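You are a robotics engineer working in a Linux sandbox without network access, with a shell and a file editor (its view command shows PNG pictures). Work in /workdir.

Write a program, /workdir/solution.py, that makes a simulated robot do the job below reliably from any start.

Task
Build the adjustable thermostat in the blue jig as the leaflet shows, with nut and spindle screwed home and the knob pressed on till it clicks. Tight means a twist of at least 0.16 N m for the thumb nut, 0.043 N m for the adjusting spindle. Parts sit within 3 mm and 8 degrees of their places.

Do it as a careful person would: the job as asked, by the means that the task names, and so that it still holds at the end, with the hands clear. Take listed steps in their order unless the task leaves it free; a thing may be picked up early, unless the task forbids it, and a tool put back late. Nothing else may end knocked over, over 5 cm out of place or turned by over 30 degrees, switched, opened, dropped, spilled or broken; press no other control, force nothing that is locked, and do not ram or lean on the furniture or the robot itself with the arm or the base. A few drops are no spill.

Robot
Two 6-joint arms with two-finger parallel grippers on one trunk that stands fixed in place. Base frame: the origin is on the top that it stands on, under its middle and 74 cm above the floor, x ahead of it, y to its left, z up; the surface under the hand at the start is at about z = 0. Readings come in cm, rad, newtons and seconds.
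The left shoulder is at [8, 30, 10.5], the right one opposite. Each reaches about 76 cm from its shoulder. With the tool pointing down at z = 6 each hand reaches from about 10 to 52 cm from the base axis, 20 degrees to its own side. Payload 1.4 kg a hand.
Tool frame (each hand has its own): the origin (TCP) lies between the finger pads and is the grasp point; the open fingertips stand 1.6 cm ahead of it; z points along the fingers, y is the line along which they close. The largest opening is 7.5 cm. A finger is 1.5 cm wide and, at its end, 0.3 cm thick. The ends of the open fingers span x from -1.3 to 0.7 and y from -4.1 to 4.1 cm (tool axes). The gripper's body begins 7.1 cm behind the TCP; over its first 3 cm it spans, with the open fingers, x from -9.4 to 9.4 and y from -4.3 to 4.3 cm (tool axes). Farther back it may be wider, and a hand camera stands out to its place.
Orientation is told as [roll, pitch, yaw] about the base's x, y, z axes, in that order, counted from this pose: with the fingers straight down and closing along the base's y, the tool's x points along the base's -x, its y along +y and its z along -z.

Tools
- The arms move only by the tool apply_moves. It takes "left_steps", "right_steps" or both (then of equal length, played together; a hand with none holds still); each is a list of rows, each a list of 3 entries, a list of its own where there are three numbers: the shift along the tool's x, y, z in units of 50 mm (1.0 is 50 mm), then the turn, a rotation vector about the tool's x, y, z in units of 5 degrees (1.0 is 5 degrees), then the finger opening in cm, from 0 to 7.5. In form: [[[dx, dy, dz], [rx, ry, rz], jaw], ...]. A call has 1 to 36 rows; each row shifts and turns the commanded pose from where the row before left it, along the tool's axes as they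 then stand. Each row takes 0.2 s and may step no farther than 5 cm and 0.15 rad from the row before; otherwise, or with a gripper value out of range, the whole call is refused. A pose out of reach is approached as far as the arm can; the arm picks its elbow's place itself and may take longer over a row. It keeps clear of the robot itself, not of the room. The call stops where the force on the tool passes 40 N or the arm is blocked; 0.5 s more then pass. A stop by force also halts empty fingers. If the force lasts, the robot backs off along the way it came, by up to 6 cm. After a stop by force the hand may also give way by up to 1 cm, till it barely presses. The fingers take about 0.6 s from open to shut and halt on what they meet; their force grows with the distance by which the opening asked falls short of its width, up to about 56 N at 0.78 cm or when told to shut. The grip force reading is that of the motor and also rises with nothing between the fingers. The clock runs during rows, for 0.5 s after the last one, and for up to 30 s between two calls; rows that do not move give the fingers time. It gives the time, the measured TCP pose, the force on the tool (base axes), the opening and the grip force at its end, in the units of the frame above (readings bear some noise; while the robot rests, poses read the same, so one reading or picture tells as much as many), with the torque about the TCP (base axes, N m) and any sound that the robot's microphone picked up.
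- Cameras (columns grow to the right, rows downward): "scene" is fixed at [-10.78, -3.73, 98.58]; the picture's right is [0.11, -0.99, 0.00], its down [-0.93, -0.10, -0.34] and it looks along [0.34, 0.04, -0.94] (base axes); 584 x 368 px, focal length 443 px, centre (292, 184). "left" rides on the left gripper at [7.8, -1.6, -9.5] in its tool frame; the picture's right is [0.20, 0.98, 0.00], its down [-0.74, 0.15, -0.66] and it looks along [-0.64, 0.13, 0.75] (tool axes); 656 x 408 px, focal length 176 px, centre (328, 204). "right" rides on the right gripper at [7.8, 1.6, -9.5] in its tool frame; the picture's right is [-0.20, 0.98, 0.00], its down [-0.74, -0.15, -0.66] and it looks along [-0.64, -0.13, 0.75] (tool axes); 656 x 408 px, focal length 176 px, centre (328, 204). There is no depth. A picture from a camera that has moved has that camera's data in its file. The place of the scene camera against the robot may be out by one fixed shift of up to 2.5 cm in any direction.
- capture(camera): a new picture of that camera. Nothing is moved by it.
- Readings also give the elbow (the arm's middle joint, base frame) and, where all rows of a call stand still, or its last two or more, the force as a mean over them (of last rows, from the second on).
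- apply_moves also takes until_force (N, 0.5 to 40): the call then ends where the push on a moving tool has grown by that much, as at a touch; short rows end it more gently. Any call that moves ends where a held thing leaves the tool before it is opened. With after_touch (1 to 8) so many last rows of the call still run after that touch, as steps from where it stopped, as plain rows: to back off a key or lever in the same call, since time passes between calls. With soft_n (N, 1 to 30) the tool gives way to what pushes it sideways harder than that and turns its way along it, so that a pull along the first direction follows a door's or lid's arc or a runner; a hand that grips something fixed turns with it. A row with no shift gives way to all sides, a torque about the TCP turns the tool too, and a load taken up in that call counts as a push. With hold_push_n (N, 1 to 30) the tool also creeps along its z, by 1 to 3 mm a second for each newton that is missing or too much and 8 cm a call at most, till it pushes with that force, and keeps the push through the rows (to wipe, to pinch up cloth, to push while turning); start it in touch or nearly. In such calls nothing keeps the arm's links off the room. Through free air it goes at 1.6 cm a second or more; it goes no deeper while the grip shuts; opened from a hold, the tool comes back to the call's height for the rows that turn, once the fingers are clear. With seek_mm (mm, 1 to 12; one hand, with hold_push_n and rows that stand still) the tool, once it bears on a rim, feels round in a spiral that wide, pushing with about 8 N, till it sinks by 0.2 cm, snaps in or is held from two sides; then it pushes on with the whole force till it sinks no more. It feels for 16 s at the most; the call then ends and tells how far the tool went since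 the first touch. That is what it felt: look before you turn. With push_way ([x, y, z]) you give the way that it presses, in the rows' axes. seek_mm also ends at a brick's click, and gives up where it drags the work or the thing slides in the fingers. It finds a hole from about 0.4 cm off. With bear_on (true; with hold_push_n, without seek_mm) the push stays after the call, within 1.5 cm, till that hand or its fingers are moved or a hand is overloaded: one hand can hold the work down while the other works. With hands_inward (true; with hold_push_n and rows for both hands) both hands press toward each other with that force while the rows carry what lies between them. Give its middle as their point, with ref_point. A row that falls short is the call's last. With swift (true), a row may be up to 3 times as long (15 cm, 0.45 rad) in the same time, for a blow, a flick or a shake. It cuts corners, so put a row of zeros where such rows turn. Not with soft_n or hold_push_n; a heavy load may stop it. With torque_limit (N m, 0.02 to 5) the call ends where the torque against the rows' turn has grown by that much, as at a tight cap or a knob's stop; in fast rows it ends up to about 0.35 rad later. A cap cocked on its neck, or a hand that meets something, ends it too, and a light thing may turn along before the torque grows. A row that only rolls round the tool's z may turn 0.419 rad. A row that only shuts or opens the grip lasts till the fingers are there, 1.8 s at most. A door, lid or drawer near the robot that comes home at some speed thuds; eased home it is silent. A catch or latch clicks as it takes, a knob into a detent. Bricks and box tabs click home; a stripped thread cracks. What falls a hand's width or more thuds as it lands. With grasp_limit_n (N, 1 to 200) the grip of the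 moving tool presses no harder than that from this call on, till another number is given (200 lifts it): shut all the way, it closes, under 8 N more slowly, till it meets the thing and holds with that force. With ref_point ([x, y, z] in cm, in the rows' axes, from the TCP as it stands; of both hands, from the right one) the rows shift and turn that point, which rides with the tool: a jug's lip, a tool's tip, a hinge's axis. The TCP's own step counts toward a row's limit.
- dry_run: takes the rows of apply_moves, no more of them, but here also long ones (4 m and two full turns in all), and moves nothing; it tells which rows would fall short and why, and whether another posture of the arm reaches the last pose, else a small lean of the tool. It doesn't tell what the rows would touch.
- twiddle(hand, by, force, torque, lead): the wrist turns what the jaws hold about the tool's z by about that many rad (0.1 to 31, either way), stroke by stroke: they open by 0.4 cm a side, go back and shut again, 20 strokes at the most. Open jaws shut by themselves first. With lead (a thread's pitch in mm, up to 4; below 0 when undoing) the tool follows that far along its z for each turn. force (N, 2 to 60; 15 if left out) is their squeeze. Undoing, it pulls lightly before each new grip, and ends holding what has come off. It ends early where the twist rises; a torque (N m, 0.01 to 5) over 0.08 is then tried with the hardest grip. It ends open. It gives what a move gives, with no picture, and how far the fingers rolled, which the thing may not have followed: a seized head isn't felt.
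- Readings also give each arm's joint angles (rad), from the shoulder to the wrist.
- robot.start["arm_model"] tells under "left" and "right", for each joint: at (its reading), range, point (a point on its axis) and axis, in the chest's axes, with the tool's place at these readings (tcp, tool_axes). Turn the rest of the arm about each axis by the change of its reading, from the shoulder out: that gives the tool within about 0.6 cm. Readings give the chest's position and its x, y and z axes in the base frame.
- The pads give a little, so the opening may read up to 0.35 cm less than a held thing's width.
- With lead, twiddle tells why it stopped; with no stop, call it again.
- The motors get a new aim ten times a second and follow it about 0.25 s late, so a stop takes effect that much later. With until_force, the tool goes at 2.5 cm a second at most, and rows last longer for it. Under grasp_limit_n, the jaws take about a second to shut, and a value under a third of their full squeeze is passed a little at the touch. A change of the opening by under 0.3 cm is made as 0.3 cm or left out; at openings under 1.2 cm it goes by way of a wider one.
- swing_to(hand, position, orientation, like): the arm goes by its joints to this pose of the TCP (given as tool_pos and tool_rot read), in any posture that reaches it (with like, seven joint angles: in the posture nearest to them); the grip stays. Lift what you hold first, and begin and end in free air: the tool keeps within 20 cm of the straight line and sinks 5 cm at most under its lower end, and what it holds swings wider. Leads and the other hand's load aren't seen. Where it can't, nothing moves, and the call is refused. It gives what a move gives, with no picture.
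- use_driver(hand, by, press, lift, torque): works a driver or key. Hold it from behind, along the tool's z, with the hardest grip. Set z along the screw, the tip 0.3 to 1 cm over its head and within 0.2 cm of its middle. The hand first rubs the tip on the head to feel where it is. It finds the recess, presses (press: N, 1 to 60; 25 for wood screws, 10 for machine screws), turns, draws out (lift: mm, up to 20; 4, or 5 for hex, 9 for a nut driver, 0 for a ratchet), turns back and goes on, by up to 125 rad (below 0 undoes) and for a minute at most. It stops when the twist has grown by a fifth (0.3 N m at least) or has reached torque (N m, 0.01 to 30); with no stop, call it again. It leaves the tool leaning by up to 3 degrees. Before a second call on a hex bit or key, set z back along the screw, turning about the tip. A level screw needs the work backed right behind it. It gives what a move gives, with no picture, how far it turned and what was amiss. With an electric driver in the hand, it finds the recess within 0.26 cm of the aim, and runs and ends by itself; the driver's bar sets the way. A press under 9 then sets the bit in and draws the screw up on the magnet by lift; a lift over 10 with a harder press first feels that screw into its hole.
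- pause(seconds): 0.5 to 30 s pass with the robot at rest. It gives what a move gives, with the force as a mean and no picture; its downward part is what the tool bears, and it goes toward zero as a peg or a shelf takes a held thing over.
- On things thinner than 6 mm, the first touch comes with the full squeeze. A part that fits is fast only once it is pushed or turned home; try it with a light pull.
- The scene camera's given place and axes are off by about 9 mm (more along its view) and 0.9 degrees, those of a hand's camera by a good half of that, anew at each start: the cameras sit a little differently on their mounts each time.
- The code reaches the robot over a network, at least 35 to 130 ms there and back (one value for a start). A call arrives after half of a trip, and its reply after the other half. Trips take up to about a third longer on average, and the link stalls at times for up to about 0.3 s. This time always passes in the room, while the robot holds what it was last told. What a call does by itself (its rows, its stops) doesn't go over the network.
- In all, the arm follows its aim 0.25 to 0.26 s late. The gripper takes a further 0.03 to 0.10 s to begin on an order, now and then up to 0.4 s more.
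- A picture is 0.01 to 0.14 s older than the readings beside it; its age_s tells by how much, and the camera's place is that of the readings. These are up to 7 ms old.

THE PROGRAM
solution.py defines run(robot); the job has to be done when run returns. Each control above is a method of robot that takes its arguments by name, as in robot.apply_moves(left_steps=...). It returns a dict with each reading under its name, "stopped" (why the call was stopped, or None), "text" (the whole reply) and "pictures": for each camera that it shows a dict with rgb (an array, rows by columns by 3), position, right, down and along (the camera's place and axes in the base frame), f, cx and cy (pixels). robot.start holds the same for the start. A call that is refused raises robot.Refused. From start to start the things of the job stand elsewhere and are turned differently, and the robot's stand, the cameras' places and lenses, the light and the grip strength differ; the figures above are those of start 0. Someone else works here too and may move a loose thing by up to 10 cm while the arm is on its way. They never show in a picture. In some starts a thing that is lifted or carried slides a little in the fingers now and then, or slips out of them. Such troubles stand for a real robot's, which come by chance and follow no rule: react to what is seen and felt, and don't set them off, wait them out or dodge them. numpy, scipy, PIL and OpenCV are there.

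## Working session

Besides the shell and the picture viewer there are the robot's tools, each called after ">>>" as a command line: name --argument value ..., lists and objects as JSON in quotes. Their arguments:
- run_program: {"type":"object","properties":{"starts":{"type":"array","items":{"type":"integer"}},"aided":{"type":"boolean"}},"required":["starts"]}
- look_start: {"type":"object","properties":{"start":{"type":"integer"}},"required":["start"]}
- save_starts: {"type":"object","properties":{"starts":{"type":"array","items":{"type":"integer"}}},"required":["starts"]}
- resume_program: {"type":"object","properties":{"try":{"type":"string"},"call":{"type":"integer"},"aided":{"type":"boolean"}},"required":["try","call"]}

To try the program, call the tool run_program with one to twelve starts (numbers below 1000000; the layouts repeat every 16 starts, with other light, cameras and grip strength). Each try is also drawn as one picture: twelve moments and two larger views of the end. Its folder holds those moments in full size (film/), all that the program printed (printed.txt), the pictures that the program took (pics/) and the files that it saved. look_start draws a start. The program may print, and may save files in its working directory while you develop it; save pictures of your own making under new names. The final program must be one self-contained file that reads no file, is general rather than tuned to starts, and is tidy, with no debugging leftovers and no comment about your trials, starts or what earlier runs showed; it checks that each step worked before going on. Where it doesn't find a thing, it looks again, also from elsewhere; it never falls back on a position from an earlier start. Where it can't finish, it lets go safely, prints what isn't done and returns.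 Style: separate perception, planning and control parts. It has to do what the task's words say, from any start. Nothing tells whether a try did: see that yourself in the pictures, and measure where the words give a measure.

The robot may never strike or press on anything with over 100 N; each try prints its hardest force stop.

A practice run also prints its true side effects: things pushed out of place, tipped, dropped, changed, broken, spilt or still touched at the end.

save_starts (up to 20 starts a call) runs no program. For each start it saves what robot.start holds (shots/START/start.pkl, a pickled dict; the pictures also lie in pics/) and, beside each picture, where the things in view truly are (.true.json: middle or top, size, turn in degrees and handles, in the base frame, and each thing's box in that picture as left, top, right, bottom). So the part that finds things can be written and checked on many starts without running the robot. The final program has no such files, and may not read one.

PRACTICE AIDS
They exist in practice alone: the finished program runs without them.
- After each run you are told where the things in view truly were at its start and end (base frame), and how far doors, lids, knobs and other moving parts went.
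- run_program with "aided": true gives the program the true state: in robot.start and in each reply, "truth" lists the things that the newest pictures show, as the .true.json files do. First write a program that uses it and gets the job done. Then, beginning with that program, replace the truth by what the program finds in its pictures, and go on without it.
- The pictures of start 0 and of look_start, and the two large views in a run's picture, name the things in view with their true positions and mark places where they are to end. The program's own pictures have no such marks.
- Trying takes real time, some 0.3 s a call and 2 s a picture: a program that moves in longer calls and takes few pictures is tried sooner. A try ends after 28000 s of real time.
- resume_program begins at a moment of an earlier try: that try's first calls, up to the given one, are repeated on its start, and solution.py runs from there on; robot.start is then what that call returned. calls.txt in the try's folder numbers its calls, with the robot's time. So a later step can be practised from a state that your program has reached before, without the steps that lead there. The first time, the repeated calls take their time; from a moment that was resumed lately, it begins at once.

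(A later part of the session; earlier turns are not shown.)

```bash
cd /workdir && for s in 39 33 34 35; do echo == $s; grep -E "DONE|EXAMINE pin|RECOVER|MOVED|HOOKERROR|RELAY|WAYOUT|TEXT" runs/033_start$s/log.txt | cut -c1-170 | sed 's/  */ /g'; done
```

```text
== 39
[406 292s] DONE bracket T[22.5, 1.0, 4.0] -90/0 z[1.9, 6.1] T[22.5, 1.0, 4.0] -90/0 z[1.9, 6.1]
[802 435s] DONE bimetal T[22.5, 1.2, 2.8] -90/0 z[2.4, 3.1] T[22.5, 1.0, 4.0] -90/0 z[1.9, 6.1]
[969 539s] MOVED bimetal [ 22.5 1.2 2.8 -90. 0. ] -> [ 22.6 1.3 2.8 -88. 0. ]
[982 552s] EXAMINE pin 0.84/128x4 1.36 [-0.0 -0.3 -0.1|3 -32 -2358] tilt 1.4 T[22.7, -1.0, 3.2] 124/0 z[2.6, 3.9]
[982 552s] DONE pin T[22.7, -1.0, 3.2] 124/0 z[2.6, 3.9] T[22.5, 1.0, 4.0] -90/0 z[1.9, 6.1]
[1118 635s] DONE tube T[22.5, 3.0, 3.6] -180/0 z[2.6, 4.6] T[22.5, 1.0, 4.0] -90/0 z[1.9, 6.1]
[1305 734s] DONE spacer T[22.5, 3.0, 2.9] -42/0 z[2.6, 3.2] T[22.5, 1.0, 4.0] -89/0 z[1.9, 6.1]
[1579 897s] MOVED tube [ 22.5 3. 3.6 -180. 0. ] -> [ 22.5 3. 3.6 -178. 0. ]
[1590 918s] DONE copper T[22.5, 2.7, 3.4] -88/0 z[3.2, 3.6] T[22.5, 1.0, 4.0] -90/0 z[1.9, 6.1]
[1728 1020s] DONE spacer T[22.5, 3.1, 3.6] 17/0 z[3.3, 3.9] T[22.5, 1.0, 4.0] -89/0 z[1.9, 6.1]
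[1742 1033s] EXAMINE pin 0.91/116x4 1.47 [0.0 -0.1 -0.1|0 14 -2358] tilt 0.6 T[22.7, -1.0, 3.2] 125/0 z[2.6, 3.9]
[2100 1166s] MOVED tube [ 22.5 3. 3.6 -178. 0. ] -> [ 22.5 3.1 3.6 180. 0. ]
[2100 1166s] DONE brass T[22.5, 2.4, 3.9] -91/0 z[3.6, 4.1] T[22.5, 1.0, 4.0] -90/0 z[1.9, 6.1]
[2227 1219s] MOVED pin [22.7 -1. 3.2 0. 0. ] -> [22.6 -1. 3.2 0. 10. ]
[2267 1273s] MOVED tube [ 22.5 3.1 3.6 180. 0. ] -> [ 22.5 3.1 3.6 -179. 0. ]
[2267 1273s] MOVED copper [ 22.5 2.7 3.4 -88. 0. ] -> [ 22.5 2.9 3.4 -88. 0. ]
[2267 1273s] MOVED pin [22.6 -1. 3.2 0. 10. ] -> [22.7 -1.1 3.2 0. 0. ]
[2274 1298s] DONE spacer T[22.5, 3.1, 4.4] -159/0 z[4.1, 4.7] T[22.5, 1.0, 4.0] -90/0 z[1.9, 6.1]
[2420 1393s] DONE bridge T[22.5, 0.6, 5.0] -90/0 z[4.6, 5.4] T[22.5, 1.0, 4.0] -90/0 z[1.9, 6.1]
[2478 1437s] TEXT apply_moves stopped in row 2 (right hand): the held thing left the tool; the commanded pose is now the measured one ["right joints allow a turn about th
[2479 1437s] RECOVER the right arm was stopped: stopped in row 2 (right hand): the held thing left the tool; the commanded pose is now the measured one T[30.5, -16.9, 1.7
[2626 1621s] MOVED brass [ 22.5 2.4 3.9 -91. 0. ] -> [ 22.5 2.4 3.8 -89. 0. ]
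[2633 1630s] DONE washer T[22.5, 3.1, 4.9] 22/1 z[4.8, 5.0] T[22.5, 1.0, 4.0] -89/0 z[1.9, 6.1]
[2770 2172s] MOVED nut [22.5 3.1 6.1 0. 0. ] -> [22.5 3.1 5.9 0. 0. ]
[2818 2522s] MOVED nut [22.5 3.1 5.9 0. 0. ] -> [22.5 3.1 5.7 0. 0. ]
[2870 2887s] MOVED tube [ 22.5 3.1 3.6 -179. 0. ] -> [ 22.5 3.1 3.6 180. 0. ]
[2874 2890s] DONE nut T[22.5, 3.1, 5.6] 131/0 z[5.0, 6.2] T[22.5, 1.0, 4.0] -91/0 z[1.9, 6.1]
[2980 2913s] transfer spindle [ 18.8 -22.68 0.85] 16.6s 102 16 RELAY [18.79 -7. 0.91] tilt 90 -0.63 right contact [ 0.12 -0. 2.48] toolz [ 0.12 0.14 -0.98] tool
[3219 3111s] MOVED tube [ 22.5 3.1 3.6 180. 0. ] -> [ 22.4 3.1 3.6 -180. 0. ]
[3275 3337s] MOVED spindle [22.4 0.4 7.2 0. 0. ] -> [22.5 0.4 7. 0. 0. ]
[3286 3402s] MOVED tube [ 22.4 3.1 3.6 -180. 0. ] -> [ 22.5 3.1 3.6 180. 0. ]
[3326 3624s] MOVED spindle [22.5 0.4 7. 0. 0. ] -> [22.5 0.4 6.8 0. 0. ]
[3374 3915s] MOVED tube [ 22.5 3.1 3.6 180. 0. ] -> [ 22.5 3.1 3.6 -180. 0. ]
[3374 3915s] MOVED spindle [22.5 0.4 6.8 0. 0. ] -> [22.5 0.4 6.6 0. 0. ]
[3391 3955s] DONE spindle T[22.5, 0.4, 6.6] -45/0 z[4.3, 9.0] T[22.5, 1.0, 4.0] -90/0 z[1.9, 6.1]
[3520 4077s] DONE ring T[22.5, 0.4, 7.6] -128/0 z[7.3, 7.8] T[22.5, 1.0, 4.0] -90/0 z[1.9, 6.1]
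[3622 4221s] TEXT apply_moves None ["right joints allow a turn about the tool's z of: [2.269, -2.094]", 'heard: snap'] ['left_mean force', 'right_mean force', "right join
[3631 4238s] DONE knob T[22.5, 0.4, 8.7] -35/0 z[7.8, 9.6] T[22.5, 1.0, 4.0] -90/0 z[1.9, 6.1]
== 33
[391 282s] DONE bracket T[27.5, 1.0, 4.0] -90/0 z[1.9, 6.1] T[27.5, 1.0, 4.0] -90/0 z[1.9, 6.1]
[758 402s] DONE bimetal T[27.5, 1.2, 2.8] -90/0 z[2.4, 3.1] T[27.5, 1.0, 4.0] -90/0 z[1.9, 6.1]
[918 492s] MOVED bimetal [ 27.5 1.2 2.8 -90. 0. ] -> [ 27.6 1.3 2.8 -88. 4. ]
[926 498s] MOVED bimetal [ 27.6 1.3 2.8 -88. 4. ] -> [ 27.5 1.3 2.8 -88. 0. ]
[939 511s] EXAMINE pin 0.84/106x4 1.35 [-0.2 -0.2 -0.2|-11 -51 2356] tilt 2.4 T[27.6, -0.9, 3.2] -170/0 z[2.6, 3.9]
[939 511s] DONE pin T[27.6, -0.9, 3.2] -170/0 z[2.6, 3.9] T[27.5, 1.0, 4.0] -90/0 z[1.9, 6.1]
[1074 618s] DONE tube T[27.5, 3.0, 3.6] -91/0 z[2.6, 4.6] T[27.5, 1.0, 4.0] -90/0 z[1.9, 6.1]
[1205 709s] DONE spacer T[27.4, 3.0, 2.9] -16/0 z[2.6, 3.2] T[27.5, 1.0, 4.0] -90/0 z[1.9, 6.1]
[1490 843s] DONE copper T[27.5, 2.8, 3.4] -89/0 z[3.2, 3.6] T[27.5, 1.0, 4.0] -90/0 z[1.9, 6.1]
[1625 931s] DONE spacer T[27.4, 3.0, 3.6] -13/0 z[3.3, 3.9] T[27.5, 1.0, 4.0] -90/0 z[1.9, 6.1]
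[1641 950s] EXAMINE pin 0.80/129x4 1.29 [-0.1 0.2 0.0|-4 -33 2358] tilt 1.5 T[27.6, -1.0, 3.2] -170/0 z[2.6, 3.9]
[1928 1049s] MOVED tube [ 27.5 3. 3.6 -91. 0. ] -> [ 27.5 3.1 3.6 -90. 2. ]
[1932 1054s] MOVED tube [ 27.5 3.1 3.6 -90. 2. ] -> [ 27.5 3. 3.6 -90. 0. ]
[1944 1071s] MOVED tube [ 27.5 3. 3.6 -90. 0. ] -> [ 27.5 3.1 3.6 -89. 2. ]
[1948 1076s] MOVED tube [ 27.5 3.1 3.6 -89. 2. ] -> [ 27.5 3. 3.6 -89. 0. ]
[1974 1105s] MOVED tube [ 27.5 3. 3.6 -89. 0. ] -> [ 27.4 3.1 3.6 -90. 2. ]
[1980 1113s] MOVED tube [ 27.4 3.1 3.6 -90. 2. ] -> [ 27.5 3.1 3.6 -90. 0. ]
[2095 1255s] MOVED tube [ 27.5 3.1 3.6 -90. 0. ] -> [ 27.4 3. 3.6 -92. 0. ]
[2104 1291s] MOVED tube [ 27.4 3. 3.6 -92. 0. ] -> [ 27.4 3. 3.6 -90. 0. ]
[2257 1654s] MOVED tube [ 27.4 3. 3.6 -90. 0. ] -> [ 27.5 3. 3.6 -88. 0. ]
[2377 1950s] RECOVER the brass does not go onto the tube T[27.5, 2.2, 5.0] -93/1 z[4.8, 5.3]
[2734 2132s] DONE brass T[27.4, 2.3, 3.9] -90/0 z[3.6, 4.1] T[27.5, 1.0, 4.0] -90/0 z[1.9, 6.1]
[2894 2242s] DONE spacer T[27.4, 3.1, 4.4] 119/0 z[4.1, 4.7] T[27.5, 1.0, 4.0] -90/0 z[1.9, 6.1]
[3072 2359s] DONE bridge T[27.5, 0.5, 5.0] -90/0 z[4.6, 5.4] T[27.5, 1.0, 4.0] -90/0 z[1.9, 6.1]
[3182 2473s] DONE washer T[27.4, 3.0, 4.9] -159/0 z[4.8, 5.0] T[27.5, 1.0, 4.0] -90/0 z[1.9, 6.1]
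[3274 2556s] MOVED tube [ 27.5 3. 3.6 -88. 0. ] -> [ 27.5 3. 3.6 -90. 1. ]
[3328 2827s] MOVED nut [27.5 3.1 6.1 0. 0. ] -> [27.5 3.1 5.9 0. 0. ]
[3371 3107s] MOVED bridge [ 27.5 0.5 5. -90. 0. ] -> [ 27.5 0.7 5. -90. 0. ]
[3381 3199s] MOVED nut [27.5 3.1 5.9 0. 0. ] -> [27.5 3.1 5.7 0. 0. ]
[3398 3344s] MOVED brass [ 27.4 2.3 3.9 -90. 0. ] -> [ 27.6 2.4 3.8 -90. 0. ]
[3418 3476s] MOVED washer [27.4 3. 4.9 0. 0. ] -> [27.5 3.2 4.9 0. 0. ]
[3451 3671s] DONE nut T[27.5, 3.1, 5.6] 9/0 z[5.0, 6.2] T[27.5, 1.0, 4.0] -91/0 z[1.9, 6.1]
[3663 3712s] transfer spindle [ 34.34 -30.99 0.95] 36.0s 209 2 RELAY [22.47 -6.26 0.91] tilt 90 1.91 right contact [0.42 0. 2.5 ] toolz [ 0. 0. -1.] toolx [-0.53 -0
[3872 3995s] MOVED spindle [27.4 0.3 7.2 0. 0. ] -> [27.4 0.3 7. 0. 0. ]
[3921 4126s] MOVED spindle [27.4 0.3 7. 0. 0. ] -> [27.5 0.3 6.8 0. 0. ]
[3971 4260s] MOVED tube [ 27.5 3. 3.6 -90. 1. ] -> [ 27.5 3. 3.6 -88. 0. ]
[3971 4260s] MOVED bridge [ 27.5 0.7 5. -90. 0. ] -> [ 27.4 0.5 5. -89. 0. ]
[3971 4260s] MOVED spindle [27.5 0.3 6.8 0. 0. ] -> [27.4 0.3 6.6 0. 0. ]
[3982 4282s] MOVED bridge [ 27.4 0.5 5. -89. 0. ] -> [ 27.5 0.6 5. -91. 0. ]
[3986 4284s] DONE spindle T[27.5, 0.3, 6.6] -91/0 z[4.3, 9.0] T[27.5, 1.0, 4.0] -91/0 z[1.9, 6.1]
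[4079 4370s] DONE ring T[27.4, 0.3, 7.6] 59/0 z[7.3, 7.8] T[27.5, 1.0, 4.0] -91/0 z[1.9, 6.1]
[4194 4510s] TEXT apply_moves None ["right joints allow a turn about the tool's z of: [2.269, -1.92]", 'heard: snap'] ['left_mean force', 'right_mean force', "right joint
[4203 4524s] DONE knob T[27.5, 0.3, 8.7] 102/0 z[7.9, 9.6] T[27.5, 1.0, 4.0] -91/0 z[1.9, 6.1]
== 34
[356 283s] DONE bracket T[22.5, 6.0, 4.0] -90/0 z[1.9, 6.1] T[22.5, 6.0, 4.0] -90/0 z[1.9, 6.1]
[829 421s] DONE bimetal T[22.5, 6.3, 2.8] -91/0 z[2.4, 3.1] T[22.5, 6.0, 4.0] -90/0 z[1.9, 6.1]
[923 497s] MOVED bimetal [ 22.5 6.3 2.8 -91. 0. ] -> [ 22.6 6.3 2.8 -88. 0. ]
[941 512s] EXAMINE pin 0.95/116x4 1.53 [-0.2 -0.1 -0.1|35 38 -2617] tilt 2.2 T[22.7, 4.1, 3.2] -40/0 z[2.6, 3.9]
[941 512s] DONE pin T[22.7, 4.1, 3.2] -40/0 z[2.6, 3.9] T[22.5, 6.0, 4.0] -90/0 z[1.9, 6.1]
[1123 611s] DONE tube T[22.5, 8.1, 3.6] -90/0 z[2.6, 4.6] T[22.5, 6.0, 4.0] -90/0 z[1.9, 6.1]
[1317 712s] DONE spacer T[22.5, 8.1, 2.9] 65/0 z[2.6, 3.2] T[22.5, 6.0, 4.0] -90/0 z[1.9, 6.1]
[1591 850s] MOVED tube [ 22.5 8.1 3.6 -90. 0. ] -> [ 22.5 8.1 3.6 -88. 0. ]
[1601 864s] MOVED tube [ 22.5 8.1 3.6 -88. 0. ] -> [ 22.5 8.1 3.6 -90. 0. ]
[1601 864s] DONE copper T[22.4, 7.9, 3.4] -91/0 z[3.2, 3.6] T[22.5, 6.0, 4.0] -90/0 z[1.9, 6.1]
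[1790 996s] DONE spacer T[22.5, 8.2, 3.6] 37/0 z[3.3, 3.9] T[22.5, 6.0, 4.0] -90/0 z[1.9, 6.1]
[1805 1015s] EXAMINE pin 0.70/115x4 1.14 [-0.4 0.1 0.1|12 37 -2617] tilt 1.7 T[22.6, 4.1, 3.2] -40/0 z[2.6, 3.9]
[2103 1143s] MOVED copper [ 22.4 7.9 3.4 -91. 0. ] -> [ 22.6 7.9 3.3 -90. 0. ]
[2103 1143s] DONE brass T[22.6, 7.5, 3.9] -90/0 z[3.6, 4.1] T[22.5, 6.0, 4.0] -90/0 z[1.9, 6.1]
[2292 1254s] DONE spacer T[22.5, 8.1, 4.4] 72/0 z[4.1, 4.7] T[22.5, 6.0, 4.0] -90/0 z[1.9, 6.1]
[2493 1351s] DONE bridge T[22.5, 5.6, 5.0] -90/0 z[4.6, 5.4] T[22.5, 6.0, 4.0] -90/0 z[1.9, 6.1]
[2615 1481s] DONE washer T[22.5, 8.2, 4.9] -25/0 z[4.8, 5.0] T[22.5, 6.0, 4.0] -90/0 z[1.9, 6.1]
[2755 1906s] MOVED nut [22.5 8.1 6.1 0. 0. ] -> [22.5 8.1 5.9 0. 0. ]
[2809 2316s] MOVED nut [22.5 8.1 5.9 0. 0. ] -> [22.5 8.1 5.7 0. 0. ]
[2860 2729s] MOVED brass [ 22.6 7.5 3.9 -90. 0. ] -> [ 22.6 7.3 3.8 -90. 0. ]
[2875 2812s] DONE nut T[22.5, 8.1, 5.6] -108/0 z[5.0, 6.2] T[22.5, 6.0, 4.0] -91/0 z[1.9, 6.1]
[2954 2907s] MOVED bracket [ 22.5 6. 4. -90. 0. ] -> [ 22.5 6. 4.1 -91. 2. ]
[2954 2907s] MOVED bimetal [ 22.6 6.3 2.8 -88. 0. ] -> [ 22.6 6.3 2.9 -89. 2. ]
[2954 2907s] MOVED tube [ 22.5 8.1 3.6 -90. 0. ] -> [ 22.6 8.1 3.7 -90. 2. ]
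[2954 2907s] MOVED copper [ 22.6 7.9 3.3 -90. 0. ] -> [ 22.6 7.8 3.5 -91. 2. ]
[2954 2907s] MOVED pin [22.7 4.1 3.2 0. 0. ] -> [22.6 4. 3.3 0. 2. ]
[2954 2907s] MOVED brass [ 22.6 7.3 3.8 -90. 0. ] -> [ 22.6 7.4 4. -91. 2. ]
[2954 2907s] MOVED bridge [ 22.5 5.6 5. -90. 0. ] -> [ 22.5 5.6 5.1 -91. 2. ]
[2954 2907s] MOVED washer [22.5 8.2 4.9 0. 0. ] -> [22.5 8.1 5.1 0. 2. ]
[2954 2907s] MOVED nut [22.5 8.1 5.7 0. 0. ] -> [22.6 8.1 5.7 0. 2. ]
[2958 2927s] MOVED washer [22.5 8.1 5.1 0. 2. ] -> [22.5 8.2 4.9 0. 2. ]
[2964 2938s] MOVED bracket [ 22.5 6. 4.1 -91. 2. ] -> [ 22.5 6. 4. -90. 0. ]
[2964 2938s] MOVED bimetal [ 22.6 6.3 2.9 -89. 2. ] -> [ 22.6 6.3 2.8 -88. 0. ]
[2964 2938s] MOVED tube [ 22.6 8.1 3.7 -90. 2. ] -> [ 22.5 8.1 3.6 -89. 0. ]
[2964 2938s] MOVED copper [ 22.6 7.8 3.5 -91. 2. ] -> [ 22.5 7.8 3.3 -90. 0. ]
[2964 2938s] MOVED pin [22.6 4. 3.3 0. 2. ] -> [22.6 4.1 3.2 0. 0. ]
[2964 2938s] MOVED brass [ 22.6 7.4 4. -91. 2. ] -> [ 22.5 7.4 3.8 -90. 0. ]
[2964 2938s] MOVED bridge [ 22.5 5.6 5.1 -91. 2. ] -> [ 22.5 5.7 5. -90. 0. ]
[2964 2938s] MOVED washer [22.5 8.2 4.9 0. 2. ] -> [22.4 8.2 4.9 0. 0. ]
[2964 2938s] MOVED nut [22.6 8.1 5.7 0. 2. ] -> [22.5 8.1 5.6 0. 0. ]
[2965 2941s] WAYOUT right True [22.65 4.68 10.92]
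[3011 3129s] MOVED spindle [22.5 5.4 7.2 0. 0. ] -> [22.5 5.4 7. 0. 0. ]
[3058 3392s] MOVED spindle [22.5 5.4 7. 0. 0. ] -> [22.4 5.4 6.8 0. 0. ]
[3113 3707s] MOVED spindle [22.4 5.4 6.8 0. 0. ] -> [22.4 5.4 6.6 0. 0. ]
[3128 3751s] DONE spindle T[22.4, 5.3, 6.6] -130/0 z[4.3, 9.0] T[22.5, 6.0, 4.0] -90/0 z[1.9, 6.1]
[3247 3874s] DONE ring T[22.5, 5.4, 7.6] -162/0 z[7.4, 7.8] T[22.5, 6.0, 4.0] -90/0 z[1.9, 6.1]
[3362 4054s] TEXT apply_moves None ["left joints allow a turn about the tool's z of: [2.094, -2.269]", 'heard: snap'] ['left_mean force', 'right_mean force', "left joints
[3371 4075s] DONE knob T[22.4, 5.4, 8.7] -40/0 z[7.8, 9.6] T[22.5, 6.0, 4.0] -90/0 z[1.9, 6.1]
== 35
[317 280s] DONE bracket T[22.5, 6.0, 4.0] -90/0 z[1.9, 6.1] T[22.5, 6.0, 4.0] -90/0 z[1.9, 6.1]
[741 409s] DONE bimetal T[22.5, 6.3, 2.8] -91/0 z[2.4, 3.1] T[22.5, 6.0, 4.0] -90/0 z[1.9, 6.1]
[917 521s] MOVED bimetal [ 22.5 6.3 2.8 -91. 0. ] -> [ 22.5 6.2 2.8 -90. 6. ]
[922 525s] MOVED bimetal [ 22.5 6.2 2.8 -90. 6. ] -> [ 22.5 6.3 2.8 -90. 0. ]
[948 549s] MOVED bimetal [ 22.5 6.3 2.8 -90. 0. ] -> [ 22.5 6.3 2.8 -88. 3. ]
[955 555s] MOVED bimetal [ 22.5 6.3 2.8 -88. 3. ] -> [ 22.5 6.3 2.8 -89. 0. ]
[968 568s] EXAMINE pin 0.90/124x4 1.44 [-0.2 -0.6 -0.4|30 -8 -3140] tilt 1.1 T[22.6, 4.1, 3.2] 125/0 z[2.6, 3.9]
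[968 568s] DONE pin T[22.6, 4.1, 3.2] 125/0 z[2.6, 3.9] T[22.5, 6.0, 4.0] -90/0 z[1.9, 6.1]
[1162 657s] DONE tube T[22.5, 8.0, 3.6] 0/0 z[2.6, 4.6] T[22.5, 6.0, 4.0] -90/0 z[1.9, 6.1]
[1344 746s] DONE spacer T[22.5, 8.0, 2.9] 150/0 z[2.6, 3.2] T[22.5, 6.0, 4.0] -90/0 z[1.9, 6.1]
[1707 895s] DONE copper T[22.6, 7.7, 3.4] -90/0 z[3.2, 3.6] T[22.5, 6.0, 4.0] -90/0 z[1.9, 6.1]
[1932 1043s] DONE spacer T[22.6, 8.0, 3.6] -117/0 z[3.3, 3.9] T[22.6, 6.0, 4.0] -90/0 z[1.9, 6.1]
[1949 1065s] EXAMINE pin 0.85/131x4 1.37 [0.2 -0.2 -0.2|18 13 -3140] tilt 0.8 T[22.6, 4.0, 3.2] 124/0 z[2.6, 3.9]
[2319 1160s] DONE brass T[22.6, 7.4, 3.9] -90/0 z[3.6, 4.1] T[22.6, 6.0, 4.0] -90/0 z[1.9, 6.1]
[2466 1239s] DONE spacer T[22.6, 8.0, 4.4] -95/0 z[4.1, 4.7] T[22.5, 6.0, 4.0] -90/0 z[1.9, 6.1]
[2638 1332s] DONE bridge T[22.5, 5.6, 5.0] -90/0 z[4.6, 5.4] T[22.5, 6.0, 4.0] -90/0 z[1.9, 6.1]
[2800 1447s] DONE washer T[22.5, 8.0, 4.9] 140/0 z[4.8, 5.0] T[22.5, 6.0, 4.0] -90/0 z[1.9, 6.1]
[3024 1867s] MOVED copper [ 22.6 7.7 3.4 -90. 0. ] -> [ 22.6 7.9 3.3 -90. 0. ]
[3024 1867s] MOVED nut [22.5 8.1 6.1 0. 0. ] -> [22.5 8.1 5.9 0. 0. ]
[3080 2205s] MOVED nut [22.5 8.1 5.9 0. 0. ] -> [22.5 8.1 5.7 0. 0. ]
[3097 2311s] MOVED tube [22.5 8. 3.6 0. 0. ] -> [22.5 8.2 3.6 1. 0. ]
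[3153 2596s] DONE nut T[22.5, 8.1, 5.6] -71/0 z[5.0, 6.2] T[22.5, 6.0, 4.0] -91/0 z[1.9, 6.1]
[3323 2890s] MOVED spindle [22.5 5.4 7.2 0. 0. ] -> [22.5 5.3 7. 0. 0. ]
[3370 3128s] MOVED spindle [22.5 5.3 7. 0. 0. ] -> [22.5 5.3 6.8 0. 0. ]
[3419 3369s] MOVED spindle [22.5 5.3 6.8 0. 0. ] -> [22.5 5.3 6.6 0. 0. ]
[3433 3403s] DONE spindle T[22.5, 5.3, 6.6] -41/0 z[4.3, 9.0] T[22.5, 6.0, 4.0] -90/0 z[1.9, 6.1]
[3547 3503s] DONE ring T[22.4, 5.3, 7.6] -160/0 z[7.4, 7.8] T[22.5, 6.0, 4.0] -90/0 z[1.9, 6.1]
[3693 3764s] TEXT apply_moves None ["left joints allow a turn about the tool's z of: [2.094, -2.094]", 'heard: snap'] ['left_mean force', 'right_mean force', "left joints
[3695 3767s] MOVED brass [ 22.6 7.4 3.9 -90. 0. ] -> [ 22.4 7.4 3.8 -90. 1. ]
[3702 3786s] DONE knob T[22.5, 5.4, 8.7] 112/0 z[7.8, 9.6] T[22.5, 6.0, 4.0] -90/0 z[1.9, 6.1]
```

```bash
cd /workdir && awk -F'[][ ]' '$2>=1880 && $2<=2030' runs/033_start33/log.txt | grep -v "route\|objection" | cut -c1-230 | sed 's/  */ /g' | head -90
```

```text
[1880 994s] settle True 1 [-0.2 1.2 9.1|2 -5 1] -> [0.3 0.2 0.6|-13 -11 -0]
[1881 995s] look132 brass=0.88/236 jig=1.00/22 l[0.1 -0.2 0.2|1 0 -1] part [-0.0 -0.0 0.0|0 0 0] sig [0.2 0.3 0.0|4 1 2]
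[1886 998s] settle True 5 [0.2 0.3 7.5|-13 -12 1] -> [0.1 0.1 -0.0|-11 -12 -12]
[1887 999s] look133 brass=0.84/241 jig=1.00/14 l[0.3 -0.2 -0.2|-0 0 -1] part [-0.0 -0.0 0.0|-0 0 0] sig [0.1 0.3 0.0|4 1 2]
[1888 1000s] shut 1.74 17.90
[1889 1000s] look134 brass=0.88/226 jig=1.00/19 HELD[-3 -1 0|0/1] l[-0.0 -0.0 0.0|0 -0 -0] part [0.1 -0.5 -0.1|7 -6 6] sig [0.4 0.1 0.5|26 12 3]
[1890 1002s] settle True 1 [0.0 0.0 -3.5|-0 -0 -0] -> [-0.1 -0.4 0.1|9 3 -0]
[1891 1003s] settle True 1 [-0.0 -0.4 -4.4|9 3 -0] -> [-0.4 0.1 -0.8|17 8 5]
[1892 1004s] PICKED brass left 1.74 T[34.0, 20.8, 4.3] -90/1 z[4.1, 4.6]
[1896 1009s] viewpoint right 0.7s [27.74 2.78 4.79] None
[1898 1010s] viewpoint right 0.7s [27.74 2.78 4.79] [-12.48 -12. 12.33]
[1902 1017s] look135 brass=0.68/405 jig=0.96/550 HELD[-2 -1 -0|1/1] l[-1.3 -0.5 0.3|0 0 -1] r[-1.2 -1.0 0.2|-1 -1 1] part [-0.1 -0.0 0.0|-10 -1 1] sig [0.2 0.1 0.3|19 4 2]
[1904 1019s] settle True 2 [-1.0 1.4 -15.2|14 -7 4] -> [-0.0 0.3 -0.1|6 -8 7]
[1906 1021s] look136 brass=0.70/380 jig=0.95/560 HELD[-3 -0 -0|1/1] l[-0.5 -0.2 -0.0|0 0 0] r[-0.2 -0.1 0.0|1 -0 0] part [-0.2 -0.0 0.1|-3 0 1] sig [0.2 0.1 0.2|16 3 2]
[1908 1023s] RELOCATE brass 2 0.71 -> 0.78/367 [-0.1 0.7 -0.1|-8 -1 -21] HELD[-4 -1 -0|1/2]
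[1908 1023s] look137 brass=0.78/367 jig=0.96/558 HELD[-4 -1 -0|1/2] l[-0.0 0.0 0.0|-0 0 -0] r[-0.0 0.0 -0.0|0 0 0] part [-0.3 0.7 -0.1|-11 -1 -19] sig [0.3 0.3 0.3|15 15 15]
[1909 1025s] settle True 1 [0.0 -0.2 -5.4|22 -8 26] -> [-0.5 0.2 0.9|16 -4 -0]
[1911 1026s] look138 brass=0.76/361 jig=0.96/569 HELD[-4 -1 0|1/1] l[-0.4 0.1 0.1|-4 0 0] r[-0.0 0.0 0.0|0 0 0] part [0.1 -0.1 0.0|-3 -2 -5] sig [0.2 0.1 0.2|14 5 3]
[1914 1030s] settle True 3 [-0.9 0.1 -8.1|15 -3 5] -> [-0.7 0.2 -0.0|7 4 1]
[1916 1031s] look139 brass=0.76/350 jig=0.95/561 HELD[-3 -1 0|0/1] l[-0.1 0.2 0.4|-0 -0 -1] r[-0.0 0.0 -0.0|0 0 0] part [-0.0 0.0 0.0|-0 1 -0] sig [0.1 0.1 0.2|13 4 2]
[1920 1035s] settle True 4 [-0.7 -0.1 -6.5|8 3 1] -> [0.2 0.0 -0.6|14 -14 -2]
[1922 1036s] look140 brass=0.77/336 jig=0.97/517 HELD[-3 -1 -0|1/1] l[0.1 0.2 -0.3|-0 -0 -1] r[-0.0 0.0 -0.0|0 -0 0] part [0.0 -0.0 0.0|-2 -0 0] sig [0.1 0.1 0.2|12 3 2]
[1926 1048s] settle False 4 [0.3 -0.2 -6.7|15 -13 5] -> [0.8 -1.0 -3.8|22 -16 17]
[1928 1049s] look141 brass=0.76/333 jig=0.97/504 HELD[-3 -1 -0|3/2] l[-0.6 -0.3 -0.2|-2 1 1] r[-0.0 0.1 -0.1|-0 0 0] part [-0.0 0.1 0.1|-1 13 -4] sig [0.2 0.1 0.2|14 6 3]
[1928 1049s] MOVED tube [ 27.5 3. 3.6 -91. 0. ] -> [ 27.5 3.1 3.6 -90. 2. ]
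[1928 1049s] LOWER brass False 0.42
[1930 1053s] settle True 2 [0.3 -0.7 5.0|21 -29 10] -> [-0.4 -0.1 0.5|15 -15 2]
[1932 1054s] look142 brass=0.79/342 jig=0.97/512 HELD[-3 -1 -1|2/2] l[-0.4 -0.1 0.5|1 0 -2] r[0.0 0.0 -0.0|0 0 0] part [-0.0 -0.0 0.1|-1 3 0] sig [0.1 0.1 0.2|13 4 3]
[1932 1054s] MOVED tube [ 27.5 3.1 3.6 -90. 2. ] -> [ 27.5 3. 3.6 -90. 0. ]
[1934 1056s] look143 brass=0.77/338 jig=0.98/512 HELD[-3 -1 -1|2/2] l[-0.0 0.0 0.0|-0 0 -0] r[0.0 0.0 -0.0|0 0 0] part [-0.1 -0.0 0.1|-2 2 0] sig [0.2 0.1 0.2|17 6 3]
[1936 1058s] settle True 2 [-0.8 0.1 -2.7|20 -21 -1] -> [-0.2 0.2 -0.3|21 -30 -14]
[1938 1059s] look144 brass=0.72/340 jig=0.96/508 HELD[-4 -1 -0|3/2] l[0.0 -0.1 0.0|-1 -0 2] r[0.0 0.0 -0.0|0 0 0] part [0.0 -0.0 0.0|-3 2 0] sig [0.2 0.1 0.2|15 4 3]
[1942 1069s] settle False 4 [-0.1 0.3 -6.1|23 -32 -6] -> [0.3 -0.5 -3.2|25 -42 -9]
[1944 1071s] look145 brass=0.61/327 jig=0.95/508 HELD[-3 -1 1|6/4] l[0.2 -0.3 -0.5|-0 0 1] r[-0.0 0.0 -0.0|-0 0 0] part [0.1 0.1 -0.2|0 15 -3] sig [0.2 0.1 0.2|17 7 4]
[1944 1071s] MOVED tube [ 27.5 3. 3.6 -90. 0. ] -> [ 27.5 3.1 3.6 -89. 2. ]
[1944 1071s] LOWER brass False 0.35
[1946 1075s] settle True 2 [0.4 -0.3 5.7|24 -57 -8] -> [-0.1 0.3 0.2|-1 -9 7]
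[1948 1076s] look146 brass=0.68/327 jig=0.95/537 HELD[-3 -1 0|4/1] l[-0.1 0.5 0.2|-0 1 -2] r[0.0 -0.0 -0.0|0 0 0] part [0.0 0.0 -0.0|-0 5 1] sig [0.2 0.1 0.2|15 6 3]
[1948 1076s] MOVED tube [ 27.5 3.1 3.6 -89. 2. ] -> [ 27.5 3. 3.6 -89. 0. ]
[1950 1078s] look147 brass=0.78/333 jig=0.96/537 HELD[-3 -1 -0|4/3] l[0.0 0.0 -0.0|0 0 0] r[-0.0 -0.0 -0.0|0 0 0] part [-0.0 0.2 0.4|-2 37 17] sig [0.2 0.1 0.2|18 6 4]
[1953 1082s] settle True 3 [0.3 -0.4 -3.4|-1 -52 -10] -> [-0.2 -0.2 -0.6|21 -26 7]
[1955 1084s] look148 brass=0.76/330 jig=0.95/514 HELD[-4 -0 0|2/2] l[-0.3 -0.4 0.0|1 0 1] r[0.0 0.0 -0.0|-0 0 0] part [0.0 -0.0 0.0|-1 1 -0] sig [0.2 0.1 0.2|16 4 3]
[1963 1092s] settle True 8 [-0.5 0.3 -0.7|22 -28 10] -> [-0.2 0.1 -0.3|23 -29 12]
[1965 1093s] look149 brass=0.78/329 jig=0.96/512 HELD[-4 -0 -0|2/3] l[-0.3 -0.1 -0.0|1 -1 0] r[0.0 0.0 0.0|0 0 0] part [-0.0 -0.0 0.0|-2 1 -0] sig [0.1 0.1 0.2|15 4 2]
[1966 1094s] settle True 1 [-0.4 0.3 -0.5|26 -30 16] -> [-0.1 0.1 -0.6|23 -32 8]
[1968 1095s] look150 brass=0.76/330 jig=0.96/512 HELD[-4 -1 -0|2/3] l[0.0 0.0 0.0|-0 -0 -1] r[-0.0 0.0 0.0|0 0 0] part [-0.0 -0.0 0.0|-0 1 -0] sig [0.1 0.1 0.2|14 3 2]
[1972 1104s] settle False 4 [-0.0 0.1 -6.4|24 -32 2] -> [-0.0 -0.3 -3.4|30 -41 9]
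[1974 1105s] look151 brass=0.64/322 jig=0.95/519 HELD[-4 -1 -0|7/4] l[0.1 -0.0 -0.1|-1 1 0] r[-0.0 0.0 -0.0|-0 0 0] part [-0.1 -0.0 -0.2|0 14 -20] sig [0.2 0.1 0.2|16 7 4]
[1974 1105s] MOVED tube [ 27.5 3. 3.6 -89. 0. ] -> [ 27.4 3.1 3.6 -90. 2. ]
[1974 1105s] LOWER brass False 0.32
[1978 1111s] settle True 4 [0.2 -0.2 5.9|28 -56 40] -> [0.2 0.2 0.1|2 4 6]
[1980 1113s] look152 brass=0.66/331 jig=0.97/545 HELD[-3 -1 1|3/0] l[0.3 0.7 0.2|0 1 -2] r[-0.0 -0.1 -0.0|-0 0 -0] part [0.1 0.0 0.0|1 4 1] sig [0.2 0.1 0.2|14 6 3]
[1980 1113s] MOVED tube [ 27.4 3.1 3.6 -90. 2. ] -> [ 27.5 3.1 3.6 -90. 0. ]
[1982 1115s] RELOCATE brass 2 0.69 -> 0.80/320 [-0.4 -0.0 0.5|12 23 5] HELD[-4 -1 0|3/2]
[1982 1115s] look153 brass=0.80/320 jig=0.96/547 HELD[-4 -1 0|3/2] l[0.0 0.0 -0.0|0 -0 -0] r[-0.0 -0.0 0.0|0 0 -0] part [-0.1 -0.0 0.7|14 37 8] sig [0.3 0.3 0.3|15 15 15]
[1985 1118s] settle True 3 [-0.7 -0.4 -3.8|-14 -40 -7] -> [0.2 0.1 0.6|17 -25 15]
[1987 1119s] look154 brass=0.78/321 jig=0.97/515 HELD[-3 -1 -1|2/2] l[-0.4 -0.3 -0.1|0 -0 1] r[-0.0 0.0 -0.0|-0 0 0] part [0.1 -0.1 0.1|1 8 -1] sig [0.2 0.1 0.2|14 6 3]
[1995 1126s] settle False 8 [-0.2 0.5 0.2|16 -33 17] -> [0.5 0.6 0.0|14 -38 15]
[1997 1127s] look155 brass=0.74/321 jig=0.95/519 HELD[-4 -1 0|3/2] l[0.2 0.4 -0.2|-1 0 -2] r[-0.0 -0.0 -0.0|-0 0 0] part [-0.0 0.0 -0.0|1 -2 -1] sig [0.2 0.1 0.2|13 4 3]
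[1999 1129s] settle True 2 [0.8 0.1 -0.2|13 -36 18] -> [-0.2 -0.0 -0.2|12 -32 11]
[2001 1130s] look156 brass=0.75/323 jig=0.96/522 HELD[-3 -1 0|2/2] l[-0.0 0.1 0.0|-1 0 -0] r[-0.2 -0.1 0.0|1 -1 0] part [0.0 0.0 -0.0|1 0 0] sig [0.1 0.1 0.2|12 4 2]
[2005 1139s] settle False 4 [-0.2 -0.2 -5.9|10 -32 -4] -> [0.3 -0.7 -3.7|16 -40 -8]
[2007 1140s] look157 brass=0.66/318 jig=0.95/521 HELD[-3 -1 0|6/3] l[-0.4 -0.4 -0.2|-1 1 1] r[0.0 0.0 -0.1|0 0 0] part [0.0 -0.0 -0.2|0 12 -6] sig [0.2 0.1 0.2|15 7 4]
[2007 1140s] LOWER brass False 0.37
[2014 1147s] settle True 7 [-0.1 -0.3 5.5|13 -54 9] -> [0.1 -0.2 -0.2|2 -0 -4]
[2016 1148s] look158 brass=0.66/326 jig=0.96/552 HELD[-3 -1 -0|3/1] l[-0.2 0.1 0.4|0 0 -0] r[0.0 0.0 0.0|-0 0 -0] part [0.0 -0.0 -0.0|-1 3 2] sig [0.2 0.1 0.2|14 6 3]
[2018 1149s] look159 brass=0.74/326 jig=0.97/544 HELD[-3 -1 -1|3/2] l[0.0 0.0 -0.0|0 0 0] r[-0.0 -0.0 0.0|0 0 0] part [-0.2 -0.1 0.5|1 30 7] sig [0.2 0.1 0.2|17 6 3]
[2020 1152s] settle True 2 [0.5 0.3 -3.9|1 -36 -17] -> [-0.2 0.0 -0.7|-2 -26 5]
[2022 1153s] look160 brass=0.74/318 jig=0.96/538 HELD[-3 -1 -1|2/1] l[-0.0 -0.2 -0.1|0 -0 -1] r[0.0 -0.0 -0.0|0 0 -0] part [-0.0 0.0 0.0|2 2 -0] sig [0.2 0.1 0.2|16 4 3]
[2026 1164s] settle False 4 [-0.2 0.2 -6.6|-4 -28 -2] -> [0.3 -0.3 -3.8|2 -38 -6]
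[2028 1165s] look161 brass=0.64/309 jig=0.96/529 HELD[-3 -1 0|5/3] l[-0.4 -0.3 -0.3|-1 -1 1] r[-0.0 0.0 -0.0|0 -0 0] part [0.1 0.1 -0.0|3 13 -8] sig [0.2 0.1 0.2|16 7 4]
[2028 1165s] LOWER brass False 0.40
[2029 1169s] settle True 1 [-0.2 -0.0 5.2|-3 -50 9] -> [0.2 -0.6 0.8|-2 -1 2]
```

```bash
cd /workdir && cat src/f_arm.py
```

```text
from e_kinematics import *
# =============================================================================
# Control: moving the soft arms
# =============================================================================

# Friction holds each joint till its command lies some way off.  A command that goes past that
# dead zone for one row and comes back makes a fine step; a longer move is led by the drag.
DEAD_ZONE = np.array([11.0, 29.5, 21.4, 15.2, 18.0, 17.7]) * 1e-3
PULSE_GAIN = np.array([0.76, 0.89, 0.79, 0.59, 0.61, 0.6])
DRAG = np.array([8.5, 19.0, 13.0, 11.5, 13.0, 12.5]) * 1e-3
SAG = np.array([0.0, 2.5, 2.3, 0.0, 0.0, 0.0]) * 1e-3
SCATTER = np.array([2.5, 3.2, 2.8, 1.8, 1.8, 1.5]) * 1e-3
PLAY = np.array([1.5, 0.5, 0.5, 1.5, 1.8, 0.5]) * 1e-3
STIFFNESS = np.array([80.0, 80.0, 80.0, 10.0, 10.0, 10.0])      # N m for each rad
JOINT_SETS = np.array(list(itertools.product((0, 1), repeat=6)))[1:]

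# What parts the true arm from the readings: joint offsets, flex per N m, the base's shift, tilt and backlash.
USUAL_FAULTS = np.r_[np.zeros(9), 0.01, 0.01, 0.01, np.zeros(6), 0.0022]
FAULT_SPREAD = np.r_[np.full(6, 0.028), 0, 0.002, 0.003, 0.006, 0.006, 0.006, np.full(3, 0.3), 0.018, 0.018, 0.005, 0.001]
BASE_YAW, SHOULDER, WRIST_ROLL = np.eye(6)[[0, 1, 5]]
HAND_BALLS = np.array([(0, 0, 0, 2.6), (-1.2, 0, -2.5, 2.7), (-3, 0, -5, 3.4), (-4.4, 2, -8, 4.0), (-4.4, -2, -8, 4.0),
                       (-4.4, 0, -12.5, 4.3), (-4.4, 0, -16.6, 4.3), (8.4, 0, -10.4, 2.8), (3, 0, -13, 1.8)])
BALL_RADII = np.r_[HAND_BALLS[:, 3], 5.2, np.full(6, 4.0), np.full(5, 4.8), 7.0, 7.0]
OWN_BASE = slice(-7, None)
MAX_GAP = 7.5


class Setback(Exception):
    """A step did not work as planned."""


class Balk(Setback):
    """The robot would not go the way that it was told."""


@functools.cache
def hand_points(gap):
    """Points on the edges of a hand with its fingers so far apart (tool frame)."""
    fingers = [np.vstack([shape.edges[::4, :3], shape.pieces[0].corners]) + [0, side * gap / 2, 0]
               for shape, side in zip(FINGERS, (1, -1))]
    return np.vstack(fingers + [SHAPES[name].edges[:, :3] for name in ("palm", "stalk")])


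class Arm:
    """One arm: where its hand truly is, and how to bring it elsewhere."""

    def __init__(self, rig, side):
        start, self.belief = rig.robot.start, rig.belief
        self.rig, self.side = rig, side
        self.kinematics = Kinematics(start["arm_model"][side], start["chest position"])
        self.command = self._reading(start)
        self.q, self.jaw, self.load = self.kinematics.solve(self.command), MAX_GAP, None
        self.lag = 0.0      # where the base stands in its backlash, from -1 to 1
        self.dead_zone = np.array([DEAD_ZONE, DEAD_ZONE])
        self.faults = self.belief.reset(Numbers(USUAL_FAULTS), np.diag(FAULT_SPREAD ** 2))
        self.hand = self.belief.reset(Frame(self.hand_pose(self.q)), spread(0.1, 0.005))
        self.belief.mix(self.hand, 1.0, self.faults, self._fault_rates(self.q))
        mount = inverse(self.command) @ camera_pose(start["pictures"][side])
        self.camera = self.belief.reset(Frame(mount, self.hand), spread(0.4, 0.007))
        self.fingers = [Frame(np.eye(4), self.hand, shape, "finger") for shape in FINGERS]
        self.body = [Frame(np.eye(4), self.hand, SHAPES[name]) for name in ("palm", "stalk")]
        self.links = [Frame(np.eye(4), None, SHAPES["link"]) for _ in range(2)]
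        self.foot = Frame(pose(self.kinematics.points[0] * [1, 1, 0]), None, SHAPES["foot"])
        self.absorb(start)

    # ---- the true arm ----

    def _reading(self, reply):
        turned = Rotation.from_euler("xyz", reply[self.side + "_tool_rot"]).as_matrix()
        return pose(reply[self.side + "_tool_pos"], turned @ TOOL_DOWN)

    def _weight_torques(self, q):
        """What the weight of the links beyond each joint puts on it, in N m."""
        points, axes = self.kinematics.joints(q)
        hand = carry_all(self.kinematics.tool_pose(q), np.array([[-3.5, 0, -10.0]]))
        centres = np.concatenate([(points[..., 1:3, :] + points[..., 2:4, :]) / 2, points[..., 4:5, :], hand], -2)
        weights = np.array([0.12, 0.1, 0.05, 0.09]) * (np.arange(6)[:, None] < [2, 3, 4, 6])
        levers = weights @ centres - weights.sum(1)[:, None] * points
        return (np.cross(UP, levers) * axes).sum(-1)

    @property
    def backlash(self):
        return np.clip(self.faults.local[18], 0.001, 0.005)

    def _bend(self, q):
        faults = self.faults.local
        return faults[:6] + faults[6:12] * self._weight_torques(q) + faults[18] * self.lag * BASE_YAW

    def _base(self):
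        foot = self.kinematics.points[0]
        return pose(foot + self.faults.local[12:15], self.faults.local[15:18]) @ pose(-foot)

    def _fault_rates(self, q):
        """The hand's twist for each unit of each fault."""
        tool = self.kinematics.tool_pose(q + self._bend(q))
        joints = self.kinematics.jacobian(q + self._bend(q), tool[:3, 3])
        joints = np.kron(np.eye(2), tool[:3, :3].T) @ joints
        base = twist_rates(pose(-self.kinematics.points[0]) @ tool)
        return np.c_[joints, joints * self._weight_torques(q), base, joints[:, 0] * self.lag]

    def hand_pose(self, q):
        """Where the hand truly is at these joint readings."""
        return self._base() @ self.kinematics.tool_pose(q + self._bend(q))

    def posture(self, hand_poses):
        """Joint readings that put the hand there, and their margin."""
        true = self.kinematics.solve(inverse(self._base()) @ hand_poses)
        q = true - self._bend(true)
        return q, np.minimum(self.kinematics.margin(true), self.kinematics.margin(q))

    def balls(self, q):
        """Centres of balls of BALL_RADII that cover the whole arm."""
        points = self.kinematics.joints(q)[0]
        shares = np.linspace(0, 1, 6)[:, None]
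        links = [points[..., j:j + 1, :] * (1 - shares) + points[..., j - 1:j, :] * shares for j in (3, 2)]
        return np.concatenate([carry_all(self.hand_pose(q), HAND_BALLS[:, :3]), points[..., 4:5, :], links[0],
                               links[1][..., 1:, :], points[..., :1, :] - np.outer([0, 4], UP)], -2)

    @property
    def solids(self):
        return [*self.fingers, *self.body, *self.links, self.foot]

    def solids_at(self, hand):
        """The hand's solids and its load, were the hand at this pose."""
        riders = [*self.fingers, *self.body] + [self.load] * bool(self.load)
        return [Frame(hand @ rider.local, None, rider.shape) for rider in riders]

    def absorb(self, reply):
        """Follows a reading; the hand's own error fades as the posture changes."""
        q = self.kinematics.solve(self._reading(reply))
        step = np.abs(q - self.q)
        keep = np.exp(-np.linalg.norm(step) / 0.25)
        residue, before = twist_between(self.hand_pose(self.q), self.hand.local), self._fault_rates(self.q)
        self.lag = np.clip(self.lag - (q - self.q)[0] / self.backlash, -1, 1)
        self.q, self.hand.local, rates = q, self.hand_pose(q), self._fault_rates(q)
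        self.hand.nudge(keep * residue)
        self.belief.mix(self.hand, keep, self.faults, rates - keep * before)
        play = rates[:, :6] * np.minimum(0.7 * step, 1.3 * PLAY)
        self.belief.widen(self.hand, (1 - keep ** 2) * spread(0.1, 0.005) + play @ play.T + spread(0.004, 0.0004))
        self.gap = max(reply[self.side + "_finger_gap"], 0.0)
        for finger, side in zip(self.fingers, (1, -1)):
            finger.local = pose((0, side * self.gap / 2, 0))
        points = self.kinematics.joints(q)[0]
        for link, start, end in zip(self.links, points[1:3], points[2:4]):
            link.local = pose(start, unit(np.cross(UP, end - start)) * np.arccos(unit(end - start)[2]))

    def view(self):
        return View(self.rig.call("capture", camera=self.side)["pictures"][self.side], self.camera)

    # ---- moves ----

    def _rows(self, postures):
        poses = [self.command, *self.kinematics.tool_pose(np.array(postures))]
        twists = [twist_between(a, b) for a, b in zip(poses, poses[1:])]
        return [[(t[:3] / 5).tolist(), (np.degrees(t[3:]) / 5).tolist(), float(self.jaw)] for t in twists]

    def _send(self, postures, **options):
        """Commands these joint angles, one row each."""
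        for first in range(0, len(postures), 36):
            batch = postures[first:first + 36]
            reply = self.rig.move("apply_moves", **{self.side + "_steps": self._rows(batch)}, **options)
            self.command = self.kinematics.tool_pose(batch[-1])
            if reply["stopped"]:
                self.relax()
                raise Setback(f"the {self.side} arm was stopped: {reply['stopped']}")
            if "short" in reply["text"]:
                self.relax()
                raise Balk(f"the {self.side} arm fell short")
        return reply

    def relax(self):
        """Sets the command to where the arm is, so that it presses on nothing."""
        here = self.kinematics.tool_pose(self.q - SAG)
        self.rig.move("swing_to", hand=self.side, position=here[:3, 3].tolist(),
                      orientation=Rotation.from_matrix(here[:3, :3] @ TOOL_DOWN).as_euler("xyz").tolist(),
                      like=np.insert(self.q, 2, 0.0).tolist())
        self.command, self.dead_zone = here, np.array([DEAD_ZONE, DEAD_ZONE])

    def objection(self, postures):
        """What the robot itself has against going through these postures, if anything."""
        text = self.rig.call("dry_run", **{self.side + "_steps": self._rows(postures)})["text"]
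        return text if "short" in text else ""

    def may_take(self, posture):
        """Whether the robot lets the arm take this posture, whatever it has against the way there."""
        return " 12 (" not in self.objection(np.linspace(self.q, posture, 13)[1:])

    def glide(self, postures, pace=3.0):
        """Goes through the postures along straight lines in joint space, at most `pace` cm a row."""
        commands = []
        for start, end in zip([self.q, *postures], postures):
            line = self.kinematics.tool_pose(np.linspace(start, end, 9))
            length = np.linalg.norm(np.diff(line[:, :3, 3], axis=0), axis=1).max() * 8
            swing = np.linalg.norm(turn_of(np.swapaxes(line[:-1, :3, :3], 1, 2) @ line[1:, :3, :3]), axis=1).max() * 8
            count = int(1.25 * max(length / pace, swing / 0.1)) + 1
            shares = np.arange(1, count + 1) / count
            shares = shares - np.sin(2 * np.pi * shares) / (8 * np.pi)
            lead = DRAG * np.clip((end - start) / 0.002, -1, 1) - SAG
            commands += [start + share * (end - start) + lead for share in (*shares, 1.0)]
        self._send([*commands, commands[-1], postures[-1] - SAG])
        if len(commands) > 12:
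            self.relax()

    def led(self, postures):
        """Commands that take the arm through closely spaced postures, one row each."""
        return postures + DRAG * np.clip(np.gradient(postures, axis=0) / 0.002, -1, 1) - SAG

    def yielding(self, postures, point, force):
        """How far the joints give way in each posture under a downward push on the point."""
        return np.array([self.kinematics.jacobian(q, point)[2] * -force / 100 / STIFFNESS for q in postures])

    def trace(self, commands):
        """Follows the commands without a halt; gives the twist about the vertical at their end."""
        return self._send([*commands], swift=True)[self.side + "_wrist_torque"][2]

    def push(self, point, force, posture):
        """Bears down on a point with this force, which the joints yield about this posture."""
        now, goal = self.kinematics.solve(self.command), posture + self.yielding([posture], point, force)[0] - SAG
        self._send([*np.linspace(now, goal, 5)[1:], goal, goal])

    def _pulse(self, step):
        start, ways = self.q, ((step > 0).astype(int), np.arange(6))
        self._send([start + np.sign(step) * self.dead_zone[ways] + step / PULSE_GAIN - SAG, start + step - SAG])
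        lacking = np.clip(np.sign(step) * (start + step - self.q), -0.004, 0.004) / PULSE_GAIN
        self.dead_zone[ways] = np.clip(self.dead_zone[ways] + 0.3 * lacking, 0.6 * DEAD_ZONE, 1.45 * DEAD_ZONE)

    def _best_step(self, frame, axes, miss, tolerance):
        """The joint step, by as few joints as will do, that is likeliest to end within the tolerance."""
        rates = np.kron(np.eye(2), axes.T) @ self.kinematics.jacobian(self.q, frame.place) / tolerance[:, None]
        used, lacking = rates * JOINT_SETS[:, None, :], miss / tolerance
        normal = np.swapaxes(used, 1, 2) @ used + np.diag(1e-4 * (rates ** 2).sum(0) + 1e-6)
        steps = np.linalg.solve(normal, (lacking @ used)[..., None])[..., 0]
        left = np.abs(steps @ rates.T - lacking)
        scatter = np.sqrt(JOINT_SETS * (SCATTER ** 2 + (0.08 * steps) ** 2) @ rates.T ** 2 + 0.02)
        chance = np.log(ndtr((1 - left) / scatter) - ndtr((-1 - left) / scatter) + 1e-30).sum(1)
        return steps[(chance - 0.25 * (left ** 2).sum(1)).argmax()]

    def settle(self, frame, goal, tolerance, tries=8):
        """Brings a frame that rides on the hand to the goal, within a tolerance in the goal's axes."""
        for _ in range(tries):
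            miss = miss_of(frame, goal)
            if (np.abs(miss) < tolerance).all():
                return True
            step = self._best_step(frame, goal[:3, :3], miss, tolerance)
            step[0] += (step[0] != 0) * self.backlash * (np.sign(step[0]) + self.lag)
            if np.abs(step).max() < 0.025:
                self._pulse(step)
            else:
                self.glide([self.q + step], pace=0.6)
        return bool((np.abs(miss_of(frame, goal)) < tolerance).all())

    def open(self, gap):
        self.jaw = min(gap, MAX_GAP)
        self._send([self.q - SAG])

    def shut(self, force):
        self.jaw = 0.0
        self._send([self.q - SAG] * 3, grasp_limit_n=force)


def miss_of(frame, goal):
    """The shift and turn, in the goal's axes, that the frame lacks."""
    return -twist_between(goal, frame.world)


class Rig:
    """The robot with both its arms, which follow every reading."""

    def __init__(self, robot, belief):
        self.robot, self.belief, self.sounds = robot, belief, []
        self.arms = [Arm(self, side) for side in ("left", "right")]

    def call(self, control, **arguments):
        try:
            reply = getattr(self.robot, control)(**arguments)
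        except self.robot.Refused as refusal:
            raise Balk(f"the robot refused a move: {refusal}") from None
        if reply.get("heard"):
            self.sounds.append(str(reply["heard"]))
        return reply

    def move(self, control, **arguments):
        reply = self.call(control, **arguments)
        for arm in self.arms:
            arm.absorb(reply)
        return reply

    def other(self, arm):
        return self.arms[1 - self.arms.index(arm)]
```

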